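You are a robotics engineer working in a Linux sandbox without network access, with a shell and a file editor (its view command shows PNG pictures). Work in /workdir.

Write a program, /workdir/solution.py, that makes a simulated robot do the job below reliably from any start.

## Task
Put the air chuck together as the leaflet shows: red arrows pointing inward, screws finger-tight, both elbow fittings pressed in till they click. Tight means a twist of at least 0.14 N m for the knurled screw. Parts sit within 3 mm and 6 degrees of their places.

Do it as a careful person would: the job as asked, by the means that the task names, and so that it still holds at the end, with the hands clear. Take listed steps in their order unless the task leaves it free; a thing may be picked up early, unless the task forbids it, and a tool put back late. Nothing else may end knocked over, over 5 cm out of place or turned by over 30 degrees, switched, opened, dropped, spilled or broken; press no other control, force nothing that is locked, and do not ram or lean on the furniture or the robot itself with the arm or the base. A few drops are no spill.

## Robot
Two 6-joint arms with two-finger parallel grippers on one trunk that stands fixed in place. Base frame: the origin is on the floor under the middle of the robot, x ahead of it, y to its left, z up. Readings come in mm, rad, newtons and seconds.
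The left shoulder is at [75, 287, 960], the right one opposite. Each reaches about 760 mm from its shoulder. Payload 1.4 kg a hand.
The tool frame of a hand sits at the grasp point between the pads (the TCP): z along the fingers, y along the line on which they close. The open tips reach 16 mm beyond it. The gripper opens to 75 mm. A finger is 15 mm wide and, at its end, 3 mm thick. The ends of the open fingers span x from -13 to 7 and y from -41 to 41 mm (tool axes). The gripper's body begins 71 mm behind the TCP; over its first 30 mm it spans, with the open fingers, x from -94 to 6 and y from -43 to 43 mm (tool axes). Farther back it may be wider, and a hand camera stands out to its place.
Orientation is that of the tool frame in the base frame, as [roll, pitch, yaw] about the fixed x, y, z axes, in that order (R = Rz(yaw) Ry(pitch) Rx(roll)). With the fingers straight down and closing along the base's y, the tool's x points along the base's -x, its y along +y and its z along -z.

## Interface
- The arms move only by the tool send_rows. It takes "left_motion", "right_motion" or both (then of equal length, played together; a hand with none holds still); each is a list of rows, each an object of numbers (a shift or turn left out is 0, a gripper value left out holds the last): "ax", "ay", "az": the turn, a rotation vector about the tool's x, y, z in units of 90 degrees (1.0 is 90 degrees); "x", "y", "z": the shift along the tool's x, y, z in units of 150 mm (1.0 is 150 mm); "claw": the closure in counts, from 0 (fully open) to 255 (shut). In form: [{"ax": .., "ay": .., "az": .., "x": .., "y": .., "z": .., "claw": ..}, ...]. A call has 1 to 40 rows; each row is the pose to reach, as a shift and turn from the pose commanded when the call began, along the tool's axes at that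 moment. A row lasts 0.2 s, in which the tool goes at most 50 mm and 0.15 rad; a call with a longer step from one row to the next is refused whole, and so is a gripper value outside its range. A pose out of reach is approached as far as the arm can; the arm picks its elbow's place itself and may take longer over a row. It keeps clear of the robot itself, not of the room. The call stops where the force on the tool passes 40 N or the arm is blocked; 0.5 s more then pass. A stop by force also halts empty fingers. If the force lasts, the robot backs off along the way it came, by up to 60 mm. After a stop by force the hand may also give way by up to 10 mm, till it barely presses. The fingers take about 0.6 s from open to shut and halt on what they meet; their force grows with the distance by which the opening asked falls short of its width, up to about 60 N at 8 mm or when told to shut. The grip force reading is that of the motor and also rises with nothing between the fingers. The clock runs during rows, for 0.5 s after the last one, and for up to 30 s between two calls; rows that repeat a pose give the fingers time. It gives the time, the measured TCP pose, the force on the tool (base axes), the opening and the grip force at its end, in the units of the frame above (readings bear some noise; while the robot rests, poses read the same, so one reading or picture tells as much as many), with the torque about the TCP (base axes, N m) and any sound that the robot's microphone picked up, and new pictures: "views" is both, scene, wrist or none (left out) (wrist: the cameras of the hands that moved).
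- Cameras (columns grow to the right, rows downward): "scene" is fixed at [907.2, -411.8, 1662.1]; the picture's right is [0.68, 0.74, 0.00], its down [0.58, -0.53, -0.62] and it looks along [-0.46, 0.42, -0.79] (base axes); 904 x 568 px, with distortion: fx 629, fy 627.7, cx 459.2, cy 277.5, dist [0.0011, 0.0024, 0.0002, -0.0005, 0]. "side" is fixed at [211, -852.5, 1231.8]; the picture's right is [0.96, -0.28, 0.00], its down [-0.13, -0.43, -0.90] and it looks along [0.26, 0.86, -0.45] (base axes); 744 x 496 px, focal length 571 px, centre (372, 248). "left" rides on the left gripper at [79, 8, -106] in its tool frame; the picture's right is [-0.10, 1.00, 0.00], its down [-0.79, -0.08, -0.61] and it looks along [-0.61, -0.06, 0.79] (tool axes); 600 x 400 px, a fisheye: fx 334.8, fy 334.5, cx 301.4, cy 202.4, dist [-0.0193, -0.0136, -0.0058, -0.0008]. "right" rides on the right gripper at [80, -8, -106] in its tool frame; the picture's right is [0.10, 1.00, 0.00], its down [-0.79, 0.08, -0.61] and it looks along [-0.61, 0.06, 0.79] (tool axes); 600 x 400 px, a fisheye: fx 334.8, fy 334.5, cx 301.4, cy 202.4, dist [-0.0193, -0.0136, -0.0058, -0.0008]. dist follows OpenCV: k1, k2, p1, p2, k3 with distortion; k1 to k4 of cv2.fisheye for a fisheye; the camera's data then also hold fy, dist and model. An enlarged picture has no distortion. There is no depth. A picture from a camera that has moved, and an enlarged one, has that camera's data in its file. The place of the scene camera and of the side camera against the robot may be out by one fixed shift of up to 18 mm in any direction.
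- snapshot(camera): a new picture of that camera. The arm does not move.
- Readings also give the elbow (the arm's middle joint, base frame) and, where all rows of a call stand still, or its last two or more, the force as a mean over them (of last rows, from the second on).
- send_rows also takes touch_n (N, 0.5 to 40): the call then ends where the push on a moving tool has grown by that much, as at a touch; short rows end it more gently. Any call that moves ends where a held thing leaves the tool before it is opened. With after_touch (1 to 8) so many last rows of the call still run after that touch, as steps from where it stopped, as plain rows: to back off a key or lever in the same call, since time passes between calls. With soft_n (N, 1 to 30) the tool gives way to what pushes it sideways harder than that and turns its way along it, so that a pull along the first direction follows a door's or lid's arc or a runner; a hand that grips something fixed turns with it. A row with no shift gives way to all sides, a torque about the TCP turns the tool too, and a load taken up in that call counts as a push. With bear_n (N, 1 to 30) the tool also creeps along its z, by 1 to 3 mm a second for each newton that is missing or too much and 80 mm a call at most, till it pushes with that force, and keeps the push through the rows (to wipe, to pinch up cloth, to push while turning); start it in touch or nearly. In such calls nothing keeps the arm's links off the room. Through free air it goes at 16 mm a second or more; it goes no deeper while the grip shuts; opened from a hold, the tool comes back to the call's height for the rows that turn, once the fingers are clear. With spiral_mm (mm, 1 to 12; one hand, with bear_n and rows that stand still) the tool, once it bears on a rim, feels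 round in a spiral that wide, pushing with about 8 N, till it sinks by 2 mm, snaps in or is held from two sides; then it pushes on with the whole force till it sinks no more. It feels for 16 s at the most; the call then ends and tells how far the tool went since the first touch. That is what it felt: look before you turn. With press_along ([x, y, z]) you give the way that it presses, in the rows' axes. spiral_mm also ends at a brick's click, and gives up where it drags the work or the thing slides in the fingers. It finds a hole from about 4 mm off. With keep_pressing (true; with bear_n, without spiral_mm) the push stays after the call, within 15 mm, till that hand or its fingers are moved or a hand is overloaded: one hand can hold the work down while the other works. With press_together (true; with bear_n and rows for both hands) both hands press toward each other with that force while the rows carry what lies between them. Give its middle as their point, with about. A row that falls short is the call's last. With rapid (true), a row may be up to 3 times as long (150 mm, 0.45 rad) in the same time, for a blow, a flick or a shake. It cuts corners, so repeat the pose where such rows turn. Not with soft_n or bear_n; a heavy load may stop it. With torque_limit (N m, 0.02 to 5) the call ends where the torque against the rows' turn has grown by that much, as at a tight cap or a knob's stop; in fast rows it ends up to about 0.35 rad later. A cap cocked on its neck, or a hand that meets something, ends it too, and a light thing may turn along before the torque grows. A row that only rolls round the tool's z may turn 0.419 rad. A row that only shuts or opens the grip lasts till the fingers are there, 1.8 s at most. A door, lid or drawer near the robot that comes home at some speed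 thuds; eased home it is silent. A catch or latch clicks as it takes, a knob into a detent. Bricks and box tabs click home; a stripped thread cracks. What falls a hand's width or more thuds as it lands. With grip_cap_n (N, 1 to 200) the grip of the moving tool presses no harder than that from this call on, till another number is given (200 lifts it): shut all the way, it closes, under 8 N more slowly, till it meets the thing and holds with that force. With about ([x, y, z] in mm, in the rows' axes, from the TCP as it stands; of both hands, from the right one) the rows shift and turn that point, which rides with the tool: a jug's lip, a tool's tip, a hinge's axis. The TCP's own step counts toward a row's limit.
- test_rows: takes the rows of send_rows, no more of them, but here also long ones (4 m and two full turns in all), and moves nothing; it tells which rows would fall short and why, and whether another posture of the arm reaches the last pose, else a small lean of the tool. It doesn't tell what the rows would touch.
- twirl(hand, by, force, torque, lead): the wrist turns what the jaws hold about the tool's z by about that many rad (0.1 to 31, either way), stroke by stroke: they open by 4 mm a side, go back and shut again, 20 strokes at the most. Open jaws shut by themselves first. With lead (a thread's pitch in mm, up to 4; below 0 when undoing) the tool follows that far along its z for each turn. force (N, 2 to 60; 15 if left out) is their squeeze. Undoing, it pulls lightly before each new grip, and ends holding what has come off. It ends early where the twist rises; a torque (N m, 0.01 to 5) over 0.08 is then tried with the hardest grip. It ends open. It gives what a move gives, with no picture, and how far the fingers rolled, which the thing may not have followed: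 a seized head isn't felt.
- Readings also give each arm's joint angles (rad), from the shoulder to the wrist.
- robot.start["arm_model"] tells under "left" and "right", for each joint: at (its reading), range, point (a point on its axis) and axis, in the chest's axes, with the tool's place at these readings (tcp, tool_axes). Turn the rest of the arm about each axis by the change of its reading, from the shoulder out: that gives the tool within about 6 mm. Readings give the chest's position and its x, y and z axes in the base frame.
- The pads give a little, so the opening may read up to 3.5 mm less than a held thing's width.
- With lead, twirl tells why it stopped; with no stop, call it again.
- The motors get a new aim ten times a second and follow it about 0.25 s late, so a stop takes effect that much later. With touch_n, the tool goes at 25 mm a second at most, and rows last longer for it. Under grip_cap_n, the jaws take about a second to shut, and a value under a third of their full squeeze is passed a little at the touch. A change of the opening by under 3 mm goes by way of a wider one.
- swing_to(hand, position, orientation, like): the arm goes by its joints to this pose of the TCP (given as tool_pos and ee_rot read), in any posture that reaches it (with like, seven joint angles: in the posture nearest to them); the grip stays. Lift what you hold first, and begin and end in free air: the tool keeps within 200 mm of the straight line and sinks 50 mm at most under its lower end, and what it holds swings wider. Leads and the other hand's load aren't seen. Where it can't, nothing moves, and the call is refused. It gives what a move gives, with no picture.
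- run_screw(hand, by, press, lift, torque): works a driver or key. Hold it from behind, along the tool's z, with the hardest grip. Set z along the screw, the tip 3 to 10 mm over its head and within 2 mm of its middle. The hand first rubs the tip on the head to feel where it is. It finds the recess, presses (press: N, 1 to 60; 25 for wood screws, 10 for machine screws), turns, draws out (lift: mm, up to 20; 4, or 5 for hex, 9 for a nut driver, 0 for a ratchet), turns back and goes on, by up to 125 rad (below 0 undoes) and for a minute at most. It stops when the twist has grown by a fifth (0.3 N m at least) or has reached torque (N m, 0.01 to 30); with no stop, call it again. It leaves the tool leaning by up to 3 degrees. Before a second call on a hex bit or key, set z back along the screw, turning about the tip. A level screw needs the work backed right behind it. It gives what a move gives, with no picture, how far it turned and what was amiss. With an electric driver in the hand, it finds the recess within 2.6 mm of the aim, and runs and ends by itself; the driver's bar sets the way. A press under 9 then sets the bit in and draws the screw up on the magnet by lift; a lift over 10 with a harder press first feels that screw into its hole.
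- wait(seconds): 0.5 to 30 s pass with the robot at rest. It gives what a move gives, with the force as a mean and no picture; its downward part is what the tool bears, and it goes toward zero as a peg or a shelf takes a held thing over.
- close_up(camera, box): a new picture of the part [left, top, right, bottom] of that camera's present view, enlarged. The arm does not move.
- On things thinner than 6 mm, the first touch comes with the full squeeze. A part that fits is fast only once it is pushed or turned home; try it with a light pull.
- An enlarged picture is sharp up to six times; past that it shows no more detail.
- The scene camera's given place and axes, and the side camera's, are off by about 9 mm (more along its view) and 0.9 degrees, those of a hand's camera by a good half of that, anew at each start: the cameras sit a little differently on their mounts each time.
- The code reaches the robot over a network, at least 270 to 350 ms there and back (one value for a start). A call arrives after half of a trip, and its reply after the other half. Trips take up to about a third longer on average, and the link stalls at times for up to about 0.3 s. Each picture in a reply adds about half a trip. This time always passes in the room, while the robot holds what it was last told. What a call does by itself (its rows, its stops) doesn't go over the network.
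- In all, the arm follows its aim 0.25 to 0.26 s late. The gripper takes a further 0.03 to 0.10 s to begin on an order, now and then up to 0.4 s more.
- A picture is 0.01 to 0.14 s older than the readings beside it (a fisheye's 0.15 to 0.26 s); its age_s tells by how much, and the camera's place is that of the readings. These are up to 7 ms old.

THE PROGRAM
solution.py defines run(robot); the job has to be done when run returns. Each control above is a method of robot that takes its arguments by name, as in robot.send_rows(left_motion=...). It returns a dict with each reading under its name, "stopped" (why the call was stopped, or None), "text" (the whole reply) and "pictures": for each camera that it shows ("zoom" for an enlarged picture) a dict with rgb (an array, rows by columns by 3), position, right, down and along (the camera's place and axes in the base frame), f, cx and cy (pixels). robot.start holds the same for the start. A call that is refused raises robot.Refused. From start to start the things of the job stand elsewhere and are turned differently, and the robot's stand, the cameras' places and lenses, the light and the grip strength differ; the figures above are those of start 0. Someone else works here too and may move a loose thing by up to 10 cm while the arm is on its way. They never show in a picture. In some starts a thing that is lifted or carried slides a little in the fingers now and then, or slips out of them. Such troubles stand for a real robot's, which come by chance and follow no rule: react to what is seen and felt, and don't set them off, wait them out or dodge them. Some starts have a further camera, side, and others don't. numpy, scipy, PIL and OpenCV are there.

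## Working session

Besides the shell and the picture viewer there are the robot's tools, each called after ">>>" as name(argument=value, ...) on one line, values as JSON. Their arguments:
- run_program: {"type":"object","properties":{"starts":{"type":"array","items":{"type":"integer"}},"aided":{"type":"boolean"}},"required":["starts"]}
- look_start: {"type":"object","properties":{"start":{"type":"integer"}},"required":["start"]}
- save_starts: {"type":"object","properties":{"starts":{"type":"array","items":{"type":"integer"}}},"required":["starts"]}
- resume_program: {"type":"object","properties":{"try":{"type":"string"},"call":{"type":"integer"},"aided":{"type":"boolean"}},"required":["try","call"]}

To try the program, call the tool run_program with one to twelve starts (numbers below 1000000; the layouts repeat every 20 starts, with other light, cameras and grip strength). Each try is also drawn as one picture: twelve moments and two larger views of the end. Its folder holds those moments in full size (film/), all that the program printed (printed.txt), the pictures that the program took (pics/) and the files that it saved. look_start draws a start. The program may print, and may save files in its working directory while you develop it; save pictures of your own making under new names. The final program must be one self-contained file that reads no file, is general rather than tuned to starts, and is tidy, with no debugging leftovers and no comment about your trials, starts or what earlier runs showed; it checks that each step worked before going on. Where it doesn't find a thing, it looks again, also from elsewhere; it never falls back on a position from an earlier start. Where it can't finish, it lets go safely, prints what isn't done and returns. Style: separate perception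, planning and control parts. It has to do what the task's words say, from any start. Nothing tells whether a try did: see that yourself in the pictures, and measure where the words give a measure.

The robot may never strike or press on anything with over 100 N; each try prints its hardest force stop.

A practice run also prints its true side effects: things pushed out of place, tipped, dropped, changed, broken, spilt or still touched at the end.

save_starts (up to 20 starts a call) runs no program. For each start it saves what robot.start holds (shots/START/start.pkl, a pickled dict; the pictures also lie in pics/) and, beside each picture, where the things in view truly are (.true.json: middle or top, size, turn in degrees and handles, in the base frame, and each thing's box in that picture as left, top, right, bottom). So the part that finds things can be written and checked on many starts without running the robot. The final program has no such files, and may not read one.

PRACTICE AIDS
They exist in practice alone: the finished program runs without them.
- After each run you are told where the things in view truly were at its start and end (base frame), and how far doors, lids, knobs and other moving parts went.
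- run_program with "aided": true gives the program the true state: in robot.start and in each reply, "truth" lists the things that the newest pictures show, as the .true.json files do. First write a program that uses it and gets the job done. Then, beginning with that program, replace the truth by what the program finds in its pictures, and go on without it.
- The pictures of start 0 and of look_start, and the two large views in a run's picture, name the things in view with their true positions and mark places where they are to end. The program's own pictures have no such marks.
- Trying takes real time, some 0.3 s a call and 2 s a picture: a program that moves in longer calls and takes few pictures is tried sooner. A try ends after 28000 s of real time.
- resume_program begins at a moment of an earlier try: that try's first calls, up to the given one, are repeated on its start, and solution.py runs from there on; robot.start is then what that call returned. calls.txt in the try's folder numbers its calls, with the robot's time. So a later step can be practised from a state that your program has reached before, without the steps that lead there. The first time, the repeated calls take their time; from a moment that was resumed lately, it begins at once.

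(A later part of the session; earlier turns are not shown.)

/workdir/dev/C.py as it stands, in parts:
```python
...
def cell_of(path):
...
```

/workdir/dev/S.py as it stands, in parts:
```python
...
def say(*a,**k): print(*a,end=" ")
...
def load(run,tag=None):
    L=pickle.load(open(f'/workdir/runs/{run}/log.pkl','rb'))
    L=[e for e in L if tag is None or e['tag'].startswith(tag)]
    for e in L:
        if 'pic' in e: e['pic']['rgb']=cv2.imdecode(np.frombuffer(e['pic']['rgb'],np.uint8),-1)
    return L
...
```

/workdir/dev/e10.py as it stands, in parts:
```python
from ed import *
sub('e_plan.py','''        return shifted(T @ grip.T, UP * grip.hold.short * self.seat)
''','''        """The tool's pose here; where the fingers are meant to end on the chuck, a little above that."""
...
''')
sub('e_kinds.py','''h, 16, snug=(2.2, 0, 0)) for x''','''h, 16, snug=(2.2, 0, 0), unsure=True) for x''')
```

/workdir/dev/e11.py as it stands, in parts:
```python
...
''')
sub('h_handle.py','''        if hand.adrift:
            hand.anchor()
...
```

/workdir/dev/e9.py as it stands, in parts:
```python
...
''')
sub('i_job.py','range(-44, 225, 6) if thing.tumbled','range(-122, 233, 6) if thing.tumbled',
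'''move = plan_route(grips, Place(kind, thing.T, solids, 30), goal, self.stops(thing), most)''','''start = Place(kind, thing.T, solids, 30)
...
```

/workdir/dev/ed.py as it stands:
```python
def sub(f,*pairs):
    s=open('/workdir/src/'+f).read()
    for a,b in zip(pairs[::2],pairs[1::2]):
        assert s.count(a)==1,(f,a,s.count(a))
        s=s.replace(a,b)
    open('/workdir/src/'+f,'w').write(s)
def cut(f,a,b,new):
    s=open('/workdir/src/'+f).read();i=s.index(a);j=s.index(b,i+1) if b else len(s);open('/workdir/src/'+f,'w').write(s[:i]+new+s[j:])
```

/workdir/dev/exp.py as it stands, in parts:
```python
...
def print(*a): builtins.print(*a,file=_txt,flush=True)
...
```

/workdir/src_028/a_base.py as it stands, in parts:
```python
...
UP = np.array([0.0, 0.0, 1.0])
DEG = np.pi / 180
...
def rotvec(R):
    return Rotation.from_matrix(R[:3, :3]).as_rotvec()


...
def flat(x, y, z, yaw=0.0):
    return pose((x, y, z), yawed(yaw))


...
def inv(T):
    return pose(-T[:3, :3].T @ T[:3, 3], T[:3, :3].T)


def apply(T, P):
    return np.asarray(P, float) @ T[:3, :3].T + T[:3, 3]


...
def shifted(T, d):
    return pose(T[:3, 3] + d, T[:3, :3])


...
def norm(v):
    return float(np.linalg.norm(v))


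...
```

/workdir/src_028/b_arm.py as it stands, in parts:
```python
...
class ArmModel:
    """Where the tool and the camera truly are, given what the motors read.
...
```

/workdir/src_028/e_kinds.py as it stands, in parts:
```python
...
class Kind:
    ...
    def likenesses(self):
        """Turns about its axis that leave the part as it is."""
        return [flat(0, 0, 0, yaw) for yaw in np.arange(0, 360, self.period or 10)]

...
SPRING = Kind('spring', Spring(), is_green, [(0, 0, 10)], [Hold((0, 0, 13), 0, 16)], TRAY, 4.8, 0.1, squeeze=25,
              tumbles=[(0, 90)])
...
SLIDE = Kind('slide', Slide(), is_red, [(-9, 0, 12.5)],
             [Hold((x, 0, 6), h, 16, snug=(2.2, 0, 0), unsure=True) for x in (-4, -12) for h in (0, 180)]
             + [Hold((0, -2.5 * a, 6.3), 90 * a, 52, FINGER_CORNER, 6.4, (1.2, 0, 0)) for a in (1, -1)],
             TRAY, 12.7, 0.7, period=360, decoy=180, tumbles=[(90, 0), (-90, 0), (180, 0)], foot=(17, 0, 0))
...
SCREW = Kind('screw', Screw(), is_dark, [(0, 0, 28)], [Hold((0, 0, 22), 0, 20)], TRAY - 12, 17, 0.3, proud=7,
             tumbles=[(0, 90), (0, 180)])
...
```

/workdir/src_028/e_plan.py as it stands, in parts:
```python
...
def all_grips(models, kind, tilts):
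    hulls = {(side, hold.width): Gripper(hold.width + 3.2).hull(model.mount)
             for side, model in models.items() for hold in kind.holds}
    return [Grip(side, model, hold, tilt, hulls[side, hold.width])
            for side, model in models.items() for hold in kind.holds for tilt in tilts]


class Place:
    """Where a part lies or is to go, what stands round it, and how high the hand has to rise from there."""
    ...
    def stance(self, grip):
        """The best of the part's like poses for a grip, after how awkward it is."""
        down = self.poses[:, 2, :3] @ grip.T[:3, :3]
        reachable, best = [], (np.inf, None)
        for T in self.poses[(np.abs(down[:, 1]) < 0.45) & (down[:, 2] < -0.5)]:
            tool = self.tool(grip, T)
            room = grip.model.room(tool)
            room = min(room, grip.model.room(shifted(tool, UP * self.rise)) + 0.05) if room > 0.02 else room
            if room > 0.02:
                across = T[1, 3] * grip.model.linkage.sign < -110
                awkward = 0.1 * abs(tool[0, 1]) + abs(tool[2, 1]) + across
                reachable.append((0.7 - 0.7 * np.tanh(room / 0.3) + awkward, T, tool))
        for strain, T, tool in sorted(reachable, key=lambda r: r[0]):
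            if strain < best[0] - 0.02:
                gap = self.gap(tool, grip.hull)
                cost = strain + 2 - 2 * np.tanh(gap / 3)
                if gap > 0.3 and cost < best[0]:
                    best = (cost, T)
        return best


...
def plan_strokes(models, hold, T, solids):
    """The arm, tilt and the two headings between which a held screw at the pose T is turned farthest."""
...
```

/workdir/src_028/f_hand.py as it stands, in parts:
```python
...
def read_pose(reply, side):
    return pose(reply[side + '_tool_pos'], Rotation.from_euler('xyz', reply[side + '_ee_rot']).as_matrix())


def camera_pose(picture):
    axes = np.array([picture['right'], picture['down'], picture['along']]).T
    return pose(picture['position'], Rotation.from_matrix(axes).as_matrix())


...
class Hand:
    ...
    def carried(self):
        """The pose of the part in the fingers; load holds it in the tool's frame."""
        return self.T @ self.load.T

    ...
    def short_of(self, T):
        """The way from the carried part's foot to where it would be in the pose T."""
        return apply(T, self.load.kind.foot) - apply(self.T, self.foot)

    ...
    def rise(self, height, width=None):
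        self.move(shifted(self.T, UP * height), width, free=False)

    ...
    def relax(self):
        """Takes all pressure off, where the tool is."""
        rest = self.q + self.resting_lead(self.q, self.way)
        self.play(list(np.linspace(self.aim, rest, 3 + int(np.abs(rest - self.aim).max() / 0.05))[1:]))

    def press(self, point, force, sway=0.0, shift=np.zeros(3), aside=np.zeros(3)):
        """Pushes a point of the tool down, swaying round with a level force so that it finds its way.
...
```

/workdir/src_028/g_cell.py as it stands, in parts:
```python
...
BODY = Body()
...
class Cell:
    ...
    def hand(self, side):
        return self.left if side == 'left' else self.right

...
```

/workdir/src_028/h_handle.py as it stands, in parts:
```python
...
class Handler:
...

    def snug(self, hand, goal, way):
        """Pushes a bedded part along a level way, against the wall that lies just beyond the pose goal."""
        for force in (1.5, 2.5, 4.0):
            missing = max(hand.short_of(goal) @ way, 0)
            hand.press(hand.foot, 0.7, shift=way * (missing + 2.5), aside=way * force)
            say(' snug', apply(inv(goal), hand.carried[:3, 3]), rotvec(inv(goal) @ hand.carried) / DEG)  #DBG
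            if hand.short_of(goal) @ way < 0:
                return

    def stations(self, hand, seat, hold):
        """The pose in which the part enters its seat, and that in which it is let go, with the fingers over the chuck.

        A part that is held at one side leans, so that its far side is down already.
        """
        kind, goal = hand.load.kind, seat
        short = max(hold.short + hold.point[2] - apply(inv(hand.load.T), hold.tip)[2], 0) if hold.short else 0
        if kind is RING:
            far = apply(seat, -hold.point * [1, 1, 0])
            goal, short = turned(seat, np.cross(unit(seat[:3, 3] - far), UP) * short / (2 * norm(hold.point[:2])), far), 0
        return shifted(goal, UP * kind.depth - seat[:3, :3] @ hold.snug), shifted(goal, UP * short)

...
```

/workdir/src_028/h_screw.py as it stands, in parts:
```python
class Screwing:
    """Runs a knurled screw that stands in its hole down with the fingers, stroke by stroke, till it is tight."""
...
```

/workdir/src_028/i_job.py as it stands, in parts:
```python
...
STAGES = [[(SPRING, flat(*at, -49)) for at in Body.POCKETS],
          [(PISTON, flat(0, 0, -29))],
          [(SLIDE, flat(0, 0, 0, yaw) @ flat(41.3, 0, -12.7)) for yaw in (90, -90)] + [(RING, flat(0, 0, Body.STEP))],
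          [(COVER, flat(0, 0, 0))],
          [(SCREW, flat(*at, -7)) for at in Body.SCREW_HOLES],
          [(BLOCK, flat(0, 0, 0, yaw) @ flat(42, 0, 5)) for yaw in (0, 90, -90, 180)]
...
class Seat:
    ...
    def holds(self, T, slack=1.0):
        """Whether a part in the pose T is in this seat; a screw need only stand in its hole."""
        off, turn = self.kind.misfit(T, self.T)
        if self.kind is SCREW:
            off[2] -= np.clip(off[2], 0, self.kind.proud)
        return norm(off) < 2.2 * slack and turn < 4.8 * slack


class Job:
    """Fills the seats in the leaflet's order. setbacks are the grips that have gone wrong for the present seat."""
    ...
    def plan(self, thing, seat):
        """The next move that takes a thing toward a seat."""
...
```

```bash
cd /workdir/dev && cat > e12.py <<'E'
from ed import *
cut('h_handle.py','    def snug(self','    def stations','''    def snug(self, hand, goal, way):
        """Pushes a bedded part along a level way, against the wall that lies just beyond the pose goal.

        If it is too deep, a finger has followed it into the seat and has to come out first.
        """
        for force in (1.5, 2.0, 3.0, 4.0):
            if hand.short_of(goal)[2] > 2:
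                hand.relax()
                hand.rise(hand.short_of(goal)[2] + 1.5)
            missing = max(hand.short_of(goal) @ way, 0)
            hand.press(hand.foot, 0.7, shift=way * (missing + 2.5), aside=way * force)
            say(' snug', apply(inv(goal), hand.carried[:3, 3]), rotvec(inv(goal) @ hand.carried) / DEG)  #DBG
            if hand.short_of(goal) @ way < 0 and hand.short_of(goal)[2] < 2:
                return

''')
sub('i_job.py','''        return norm(off) < 2.2 * slack and''','''        return norm(off) < (1.7 if self.kind is SLIDE else 2.2) * slack and''')
sub('e_kinds.py','np.arange(0, 360, self.period or 10)]','np.arange(0, 360, self.period or (10 if self.big else 5))]')
sub('e_plan.py','shifted(tool, UP * self.rise)) + 0.05)','shifted(tool, UP * self.rise * 0.7)) + 0.09)')
E
python e12.py; cat > p4.py <<'E'
from S import *
st=pickle.load(open('/workdir/shots/0/start.pkl','rb'))
rng=np.random.default_rng(int(sys.argv[1]));K=sys.argv[3].split(',')
for n in range(int(sys.argv[2])):
    M={s:ArmModel(s,inv(read_pose(st,s))@camera_pose(st['pictures'][s])) for s in('left','right')}
    for m in M.values(): m.values[:6]=rng.normal(size=6)*[.03,.012,.02,.045,.035,.06];m.values[18:21]=rng.normal(size=3)*5
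    B=flat(565+rng.normal()*7,rng.normal()*12,802,rng.normal()*1.5);near=[(BODY,B)];out=[]
    for stage in STAGES:
        for k,g in stage:
            if k.name in K:
                P=Place(k,B@g,list(near),k.depth+(55 if k is SPRING else 14),True)
                c=[(P.stance(gr)[0]+gr.cost,gr.side[0],gr.tilt) for gr in all_grips(M,k,range(0,57,4))]
                b=min(c);out.append('%s %.1f%s%d/%d'%(k.name[:2],*b,sum(np.isfinite(x[0]) for x in c)))
                if k is SCREW: s=plan_strokes(M,Screwing.HOLD,B@g,near);out.append('[%s]'%(s and s[2]-s[3]))
            near.append((k.shape,B@g))
    print(*out,flush=True)
E
(timeout 280 python p4.py 1 22 spring > /tmp/a.txt &) ; timeout 280 python p4.py 2 10 piston,slide,ring,cover,screw,block,elbow > /tmp/b.txt; cat /tmp/a.txt /tmp/b.txt; cat > f4.py <<'E'
from C import *
import S
S._N=dict(calls=0);S.checkpoint=checkpoint
cell=cell_of('028_start156/cp_nogrip108.pkl');J=Job(cell);seat=J.stages[0][2]
t=time.time();J.plan([t for t in cell.loose if t.kind is SPRING][0],seat);print(time.time()-t)
E
python f4.py
```

```text
sp 1.0r40/13 sp 1.4r40/5 sp 1.5l40/6
sp 1.0r40/12 sp 1.4r40/5 sp 1.8l40/5
sp 1.0l40/13 sp 1.5r40/5 sp 1.6l40/5
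sp 1.0r40/12 sp 1.4r40/5 sp 1.9l40/5
sp 1.0l40/13 sp 1.6r40/5 sp 1.4l40/5
sp 1.0l40/11 sp 2.0r40/5 sp 1.4l40/5
sp 1.0r40/12 sp 1.5r40/5 sp 1.7l40/4
sp 1.0l40/12 sp 2.0r40/5 sp 1.4l40/5
sp 1.0l40/14 sp 1.4r40/6 sp 1.5l40/5
sp 1.1r44/11 sp 1.8r40/4 sp 2.1l40/4
sp 1.0r40/12 sp 1.4r40/5 sp 1.4l40/6
sp 1.0l40/13 sp 1.5r40/5 sp 1.6l40/4
sp 1.0r40/13 sp 1.4r40/6 sp 1.6l40/5
sp 1.1l44/12 sp 1.8r40/4 sp 1.6l40/4
sp 1.0r40/12 sp 1.4r40/5 sp 1.5l40/6
sp 1.0l40/12 sp 1.4r40/6 sp 1.4l40/7
sp 1.1r44/12 sp 1.7r40/4 sp 1.6l40/4
sp 1.0l40/14 sp 1.5r40/6 sp 1.3l40/6
sp 1.0l40/12 sp 1.5r40/5 sp 1.6l40/5
sp 1.0l40/14 sp 1.5r40/6 sp 1.4l40/5
sp 1.0r40/13 sp 1.3r40/6 sp 1.5l40/6
sp 1.0l44/13 sp 2.1r40/4 sp 1.6l40/5
pi 0.9r40/14 sl 1.1l36/23 sl 1.1r36/22 ri 1.0r32/52 co 1.4r28/352 sc 1.6l40/12 [105] sc 1.6r36/11 [110] sc 1.2l24/19 [150] sc 1.2r24/20 [155] bl 1.4r44/9 bl 1.2l36/19 bl 1.2r32/19 bl 1.1r28/34 el 0.8l20/54 el 0.8r16/51
pi 0.9l40/14 sl 1.1l36/25 sl 1.1r36/22 ri 1.0l32/56 co 1.4l28/365 sc 1.6l36/12 [110] sc 1.6r40/12 [105] sc 1.2l24/20 [150] sc 1.2r24/19 [150] bl 1.5r48/10 bl 1.2l32/22 bl 1.2r32/18 bl 1.1r32/33 el 0.8l16/53 el 0.8r16/52
pi 0.9l40/14 sl 1.1l36/20 sl 1.1r36/20 ri 1.0l32/45 co 1.4l32/335 sc 1.6l40/10 [105] sc 1.6r40/11 [105] sc 1.2l24/19 [145] sc 1.2r24/20 [145] bl 1.5l48/10 bl 1.2l36/17 bl 1.2r36/18 bl 1.2l32/32 el 0.8l16/52 el 0.8r20/54
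pi 0.9l36/15 sl 1.1l32/26 sl 1.1r36/26 ri 1.0l32/56 co 1.3l28/379 sc 1.5l36/11 [110] sc 1.6r36/12 [110] sc 1.2l20/21 [155] sc 1.2r24/21 [150] bl 1.4l44/11 bl 1.1l32/22 bl 1.2r32/21 bl 1.1l28/36 el 0.8l16/52 el 0.8r16/55
pi 0.9l36/14 sl 1.1l36/22 sl 1.1r40/22 ri 1.0l32/52 co 1.4l28/347 sc 1.6l36/11 [110] sc 1.6r40/11 [100] sc 1.2l24/20 [155] sc 1.3r24/19 [140] bl 1.4l44/9 bl 1.2l32/19 bl 1.2r36/19 bl 1.1l28/33 el 0.8l16/52 el 0.8r20/53
pi 0.9l40/14 sl 1.1l36/21 sl 1.1r40/21 ri 1.0l32/49 co 1.4l32/343 sc 1.6l40/11 [110] sc 1.6r40/11 [105] sc 1.2l24/20 [145] sc 1.2r24/18 [145] bl 1.5l48/9 bl 1.2l32/17 bl 1.2r36/19 bl 1.1l28/32 el 0.8l16/52 el 0.8r20/52
pi 0.9l36/15 sl 1.1l32/28 sl 1.1r36/31 ri 1.0l28/60 co 1.3l28/411 sc 1.5l36/12 [120] sc 1.6r36/12 [115] sc 1.1l20/22 [160] sc 1.2r20/21 [150] bl 1.4l44/11 bl 1.1l28/23 bl 1.2r32/24 bl 1.1l28/36 el 0.8l16/53 el 0.8r16/55
pi 0.9r40/14 sl 1.1l36/24 sl 1.1r36/23 ri 1.0r32/56 co 1.4r32/360 sc 1.6l40/12 [110] sc 1.6r36/11 [110] sc 1.2l24/21 [150] sc 1.2r24/20 [150] bl 1.5r48/10 bl 1.2l32/20 bl 1.2r32/20 bl 1.1r28/34 el 0.8l20/53 el 0.8r16/52
pi 0.9l40/14 sl 1.1l36/19 sl 1.1r36/20 ri 1.0l32/46 co 1.4l32/335 sc 1.6l40/11 [105] sc 1.6r40/10 [100] sc 1.2l24/19 [145] sc 1.2r24/19 [145] bl 1.5r48/9 bl 1.2l36/17 bl 1.2r36/17 bl 1.2r32/32 el 0.8l20/52 el 0.8r20/52
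pi 0.9r36/15 sl 1.1l36/31 sl 1.1r32/31 ri 1.0r32/60 co 1.3r28/411 sc 1.5l36/12 [115] sc 1.5r36/12 [115] sc 1.2l20/22 [155] sc 1.2r20/22 [160] bl 1.4r44/11 bl 1.2l32/25 bl 1.1r32/24 bl 1.1r28/38 el 0.8l16/55 el 0.8r16/53
route cost 2.27 PLAN spring left True tilt 40 hd 0 -78 [ 0.  0. 13.] 16 spare 7.0 1.6 up [-0. -0.  1.] [ 0. -0.  1.] 3.5942471027374268
```

```bash
cd /workdir && ls && ls dev src && wc -l src/* solution.py
```

```text
dev
final_028.py
pics
runs
shots
solution.py
src
src_023
src_028
src_pre_e2
start0
dev:
C.py
L
S.py
T
a1.py
a2.py
a3.py
a4.py
a5.py
a6.py
build.py
chuck0.py
chuckd.pkl
chuckviews.pkl
d1.py
dimfit.py
e1.py
e10.py
e11.py
e12.py
e2.py
e3.py
e4.py
e5.py
e6.py
e7.py
e8.py
e9.py
ed.py
exp.py
f1.py
f2.py
f3.py
f4.py
fr.py
fr2.py
fr3.py
h.py
hx.py
k1.py
k2.py
k3.py
kin.py
kin0.py
ld.py
lib0.py
m0.png
m1.png
mont.py
obs.pkl
p1.py
p2.py
p3.py
p4.py
parfit.py
pf.py
qz.py
qz2.py
qz3.py
r1.py
r2.py
r3.py
recal.py
rect.py
sc.py
shp.py
st.py
t.png
t1.png
t1.py
t2.png
t2.py
t3.py
t4.py
t5.py
t6.py
t7.py
tile.py
tipsd.pkl
v1.py
v2.py
v3.py
v4.py
v5.py
v6.py
v7.py
v8.py
x1.py
x10.py
x11.py
x12.py
x2.py
x3.py
x4.py
x5.py
x6.py
x7.py
x8.py
x9.py
xa.py

src:
a_base.py
b_arm.py
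c_track.py
d_shapes.py
e_kinds.py
e_plan.py
f_hand.py
g_cell.py
h_handle.py
h_screw.py
i_job.py
    88 src/a_base.py
   178 src/b_arm.py
   236 src/c_track.py
   417 src/d_shapes.py
   222 src/e_kinds.py
   226 src/e_plan.py
   309 src/f_hand.py
   335 src/g_cell.py
   275 src/h_handle.py
    83 src/h_screw.py
   224 src/i_job.py
  2535 solution.py
  5128 total
```

```bash
cd /workdir && cat dev/build.py && cat dev/h.py && cat dev/x10.py && cat dev/x11.py
```

```text
"""build.py [files] [cp=runs/X/cp_name.pkl] | final"""
import sys,glob,base64,zlib,pickle
src=''.join(open(f).read() for f in sorted(glob.glob('/workdir/src/*.py')));state={}
if sys.argv[1:]==['final']: src=''.join(l for l in src.splitlines(True) if not l.rstrip().endswith('#DBG'))
else:
    src+=open('/workdir/dev/h.py').read()
    for f in sys.argv[1:]:
        if f.startswith('cp='):
            raw=open(f[3:],'rb').read();state[f[3:]]=base64.b64encode(zlib.compress(raw)).decode();print(f,'resume at call',pickle.loads(raw)['calls'])
        else: src+='\n'+open(f).read()
    src+='\nSTATE=%r\n'%state
open('/workdir/solution.py','w').write(src);compile(src,'solution.py','exec');print(len(src.splitlines()),'lines')


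# ---- development harness (not part of the final program)
import pickle,traceback,base64,zlib,time as _time,os
np.set_printoptions(precision=2,suppress=True,linewidth=220)
_f=open('log.txt','w');_N=dict(calls=0,t=0,pic=0,t0=_time.time());VIEWS=[];TRACE=[]
def say(*a,sep=' '): print('[%d %.0f]'%(_N['calls'],_N['t']),*a,sep=sep,file=_f,flush=True)
class Counted:
    def __init__(s,r): s.r=r;s.start=r.start;s.Refused=r.Refused
    def __getattr__(s,k):
        if k.startswith('__'): raise AttributeError(k)
        def call(**kw):
            if _time.time()-_N['t0']>LIMIT: raise RuntimeError('real time is up')
            _N['calls']+=1;r=getattr(s.r,k)(**kw);_N['t']=r.get('t',_N['t'])
            odd=[l for l in r.get('text','').splitlines() if not l.startswith(('t:','left_','right_','chest ','left joints','right joints'))]
            if odd and k not in('close_up','snapshot'): say('TEXT',str(odd).replace('; the commanded pose is now the measured one',''))
            return r
        return call
def shot(tag,view,items,others=()):
    _N['pic']+=1;im=np.ascontiguousarray(np.clip((view.rgb/255.)**.75*255,0,255).astype('u1'))
    for it,col in zip(items,[(255,0,255),(0,255,0)]+[(0,255,255),(255,255,0)]*20):
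        P,D,W=visible_edges(view,*it,[i for i in items if i is not it]+list(others))
        for u in view.project(apply(it[1],P)): cv2.circle(im,(int(u[0]*16),int(u[1]*16)),13,col,-1,cv2.LINE_AA,4)
    cv2.imwrite('s%03d.jpg'%_N['pic'],im[...,::-1],[cv2.IMWRITE_JPEG_QUALITY,85]);say('   shot',_N['pic'],tag)
    pk=lambda L:[(type(s).__name__,getattr(s,'width',None),T) for s,T in L]
    VIEWS.append(dict(n=_N['pic'],tag=tag,jpg=cv2.imencode('.jpg',view.rgb,[cv2.IMWRITE_JPEG_QUALITY,95])[1].tobytes(),f=view.f,centre=view.centre,camera=view.camera,blockers=pk(view.blockers),items=pk(items),others=pk(others)))
_HK=('q','aim','leads','way','fix','width','shut','adrift')
def _th(t): return t and (t.kind.name,{k:v for k,v in vars(t).items() if k not in('kind','bumps')})
def _un(t):
    if not t: return None
    o=Thing([k for k in KINDS if k.name==t[0]][0],None);vars(o).update(t[1]);return o
def checkpoint(cell,name):
    s=dict(calls=_N['calls'],cell={k:v for k,v in vars(cell).items() if k not in('left','right','hands','loose','fitted','missing')},missing=[_th(t) for t in cell.missing],loose=[_th(t) for t in cell.loose],fitted=[_th(t) for t in cell.fitted],
        hands=[dict({k:getattr(h,k) for k in _HK},lens=h.lens,frame=h.frame,mount=h.model.nominal_mount,values=h.model.values,load=_th(h.load)) for h in cell.hands])
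    pickle.dump(s,open('cp_%s.pkl'%name,'wb'));say('CHECKPOINT',name,'real %.0f cpu %.0f'%(_time.time()-_N['t0'],_time.process_time()))
def restore(robot):
    global CPNAME
    L={k:pickle.loads(zlib.decompress(base64.b64decode(v))) for k,v in STATE.items()}
    CPNAME=min(L,key=lambda k:sum(norm(d['q']-np.delete(robot.start[side+'_joint angles'],2)) for side,d in zip(('left','right'),L[k]['hands'])))
    s=L[CPNAME];cell=Cell.__new__(Cell);vars(cell).update(s['cell']);_N['calls']=s['calls'];hs=[]
    for side,d in zip(('left','right'),s['hands']):
        h=Hand.__new__(Hand);h.robot,h.side=robot,side;h.model=ArmModel(side,d['mount']);h.model.values=d['values'];h.linkage=h.model.linkage;h.lens,h.frame=d['lens'],d['frame']
        for k in _HK: setattr(h,k,d[k])
        h.load=_un(d['load']);h.heard='';hs.append(h)
    cell.left,cell.right=cell.hands=tuple(hs);hs[0].other,hs[1].other=hs[1],hs[0]
    cell.missing=[_un(t) for t in s['missing']];cell.loose=[_un(t) for t in s['loose']];cell.fitted=[_un(t) for t in s['fitted']];return cell
def run(robot):
    robot=Counted(robot)
    try: exp(restore(robot) if STATE else Cell(robot))
    except Exception: say(traceback.format_exc());print(traceback.format_exc().splitlines()[-1])
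    pickle.dump(TRACE,open('trace.pkl','wb'));pickle.dump(VIEWS,open('views.pkl','wb'))
LAYOUTS={0: [619, 408, 595, -257, 642, 214], 1: [587, 424, 606, -246, 633, 262], 2: [640, 416, 633, -264, 624, 209], 3: [689, 373, 638, -250, 622, 204], 4: [613, 404, 615, -223, 612, 224], 5: [553, 417, 604, -233, 609, 217], 6: [675, 409, 611, -258, 637, 213], 7: [674, 404, 629, -220, 630, 245], 8: [589, 405, 646, -252, 623, 211], 9: [587, 417, 651, -244, 653, 227], 10: [597, 391, 630, -225, 624, 209], 11: [638, 426, 633, -235, 646, 230], 12: [687, 386, 605, -275, 668, 195], 13: [628, 386, 627, -221, 628, 216], 14: [640, 403, 594, -254, 598, 235], 15: [621, 396, 601, -244, 569, 233], 16: [644, 387, 651, -253, 628, 203], 17: [660, 390, 644, -252, 616, 214], 18: [637, 396, 619, -281, 620, 225], 19: [658, 384, 623, -247, 641, 221]}
def which(cell):
    def cost(v): return sum(min([norm(t.T[:2,3]-cell.body[:2,3]+[565,0]-v[2*i:2*i+2]) for t in cell.loose if t.kind is k]+[50]) for i,k in enumerate((PISTON,COVER,RING)))
    return min(LAYOUTS,key=lambda k:cost(LAYOUTS[k]))
def snap_state(cell): return dict(body=cell.body,loose=[_th(t) for t in cell.loose],fitted=[_th(t) for t in cell.fitted])
def job_of(cell):
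    J=Job(cell)
    for st in J.stages:
        for seat in st: seat.thing=next((t for t in cell.fitted if t.kind is seat.kind and seat.holds(t.T)),None)
    return J
DROPS={}
_take=Handler.take
def _take_and_drop(self,thing,move):
    _take(self,thing,move);L=DROPS.get(thing.kind.name)
    u=L.pop(0) if L else None
    if u is None: return
    hand=self.cell.hand(move.grip.side)
    def drop():
        say('FORCED DROP',thing.kind.name,u,hand.carried[:3,3]);hand.play([hand.aim]*4,min(hand.width+14,75),grip_cap_n=200);hand.play([hand.aim]*3,0);raise Stopped('the held thing left the tool')
    if u==0: drop()
    def follow(path,*a,**k):
        del hand.follow;hand.follow(path[:max(int(len(path)*u),1)],*a,**k);drop()
    hand.follow=follow
Handler.take=_take_and_drop
LIMIT=3000
def exp(cell):
    J=Job(cell);J.stages=J.stages[:4];prep=J.prepare
    def prepare():
        prep();w=which(cell)
        DROPS.update({0:dict(spring=[0]),1:dict(spring=[None,.5]),2:dict(spring=[1]),3:dict(piston=[.55]),4:dict(piston=[1]),5:dict(slide=[0,None,.6]),6:dict(slide=[None,1]),
            7:dict(ring=[.5]),8:dict(ring=[1]),9:dict(cover=[.6]),10:dict(cover=[1],slide=[.8])}.get(w,{}))
        say('DROPS',w,DROPS)
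        if w in(11,1):
            h=cell.left
            try: h.follow([h.linkage.inverse(pose((420,-20,960),tool_turn(0,10)))]);h.other.follow([h.other.linkage.inverse(pose((420,-130,960),tool_turn(0,10)))])
            except Failure as e: say('test',e,h.adrift,h.other.adrift)
            for h in cell.hands:
                if h.adrift:
                    q=h.q.copy();h.anchor();say('anchored',(h.q-q)*1e3);h.play([h.aim]*3);say('after',(h.q-q)*1e3)
            for h in cell.hands[::-1]: cell.park(h);say('parked',(h.q-h.joints(cell.lookout(h)))*1e3)
        return True
    J.prepare=prepare;J.run()
LIMIT=8000
def exp(cell):
    Job(cell).run()
```

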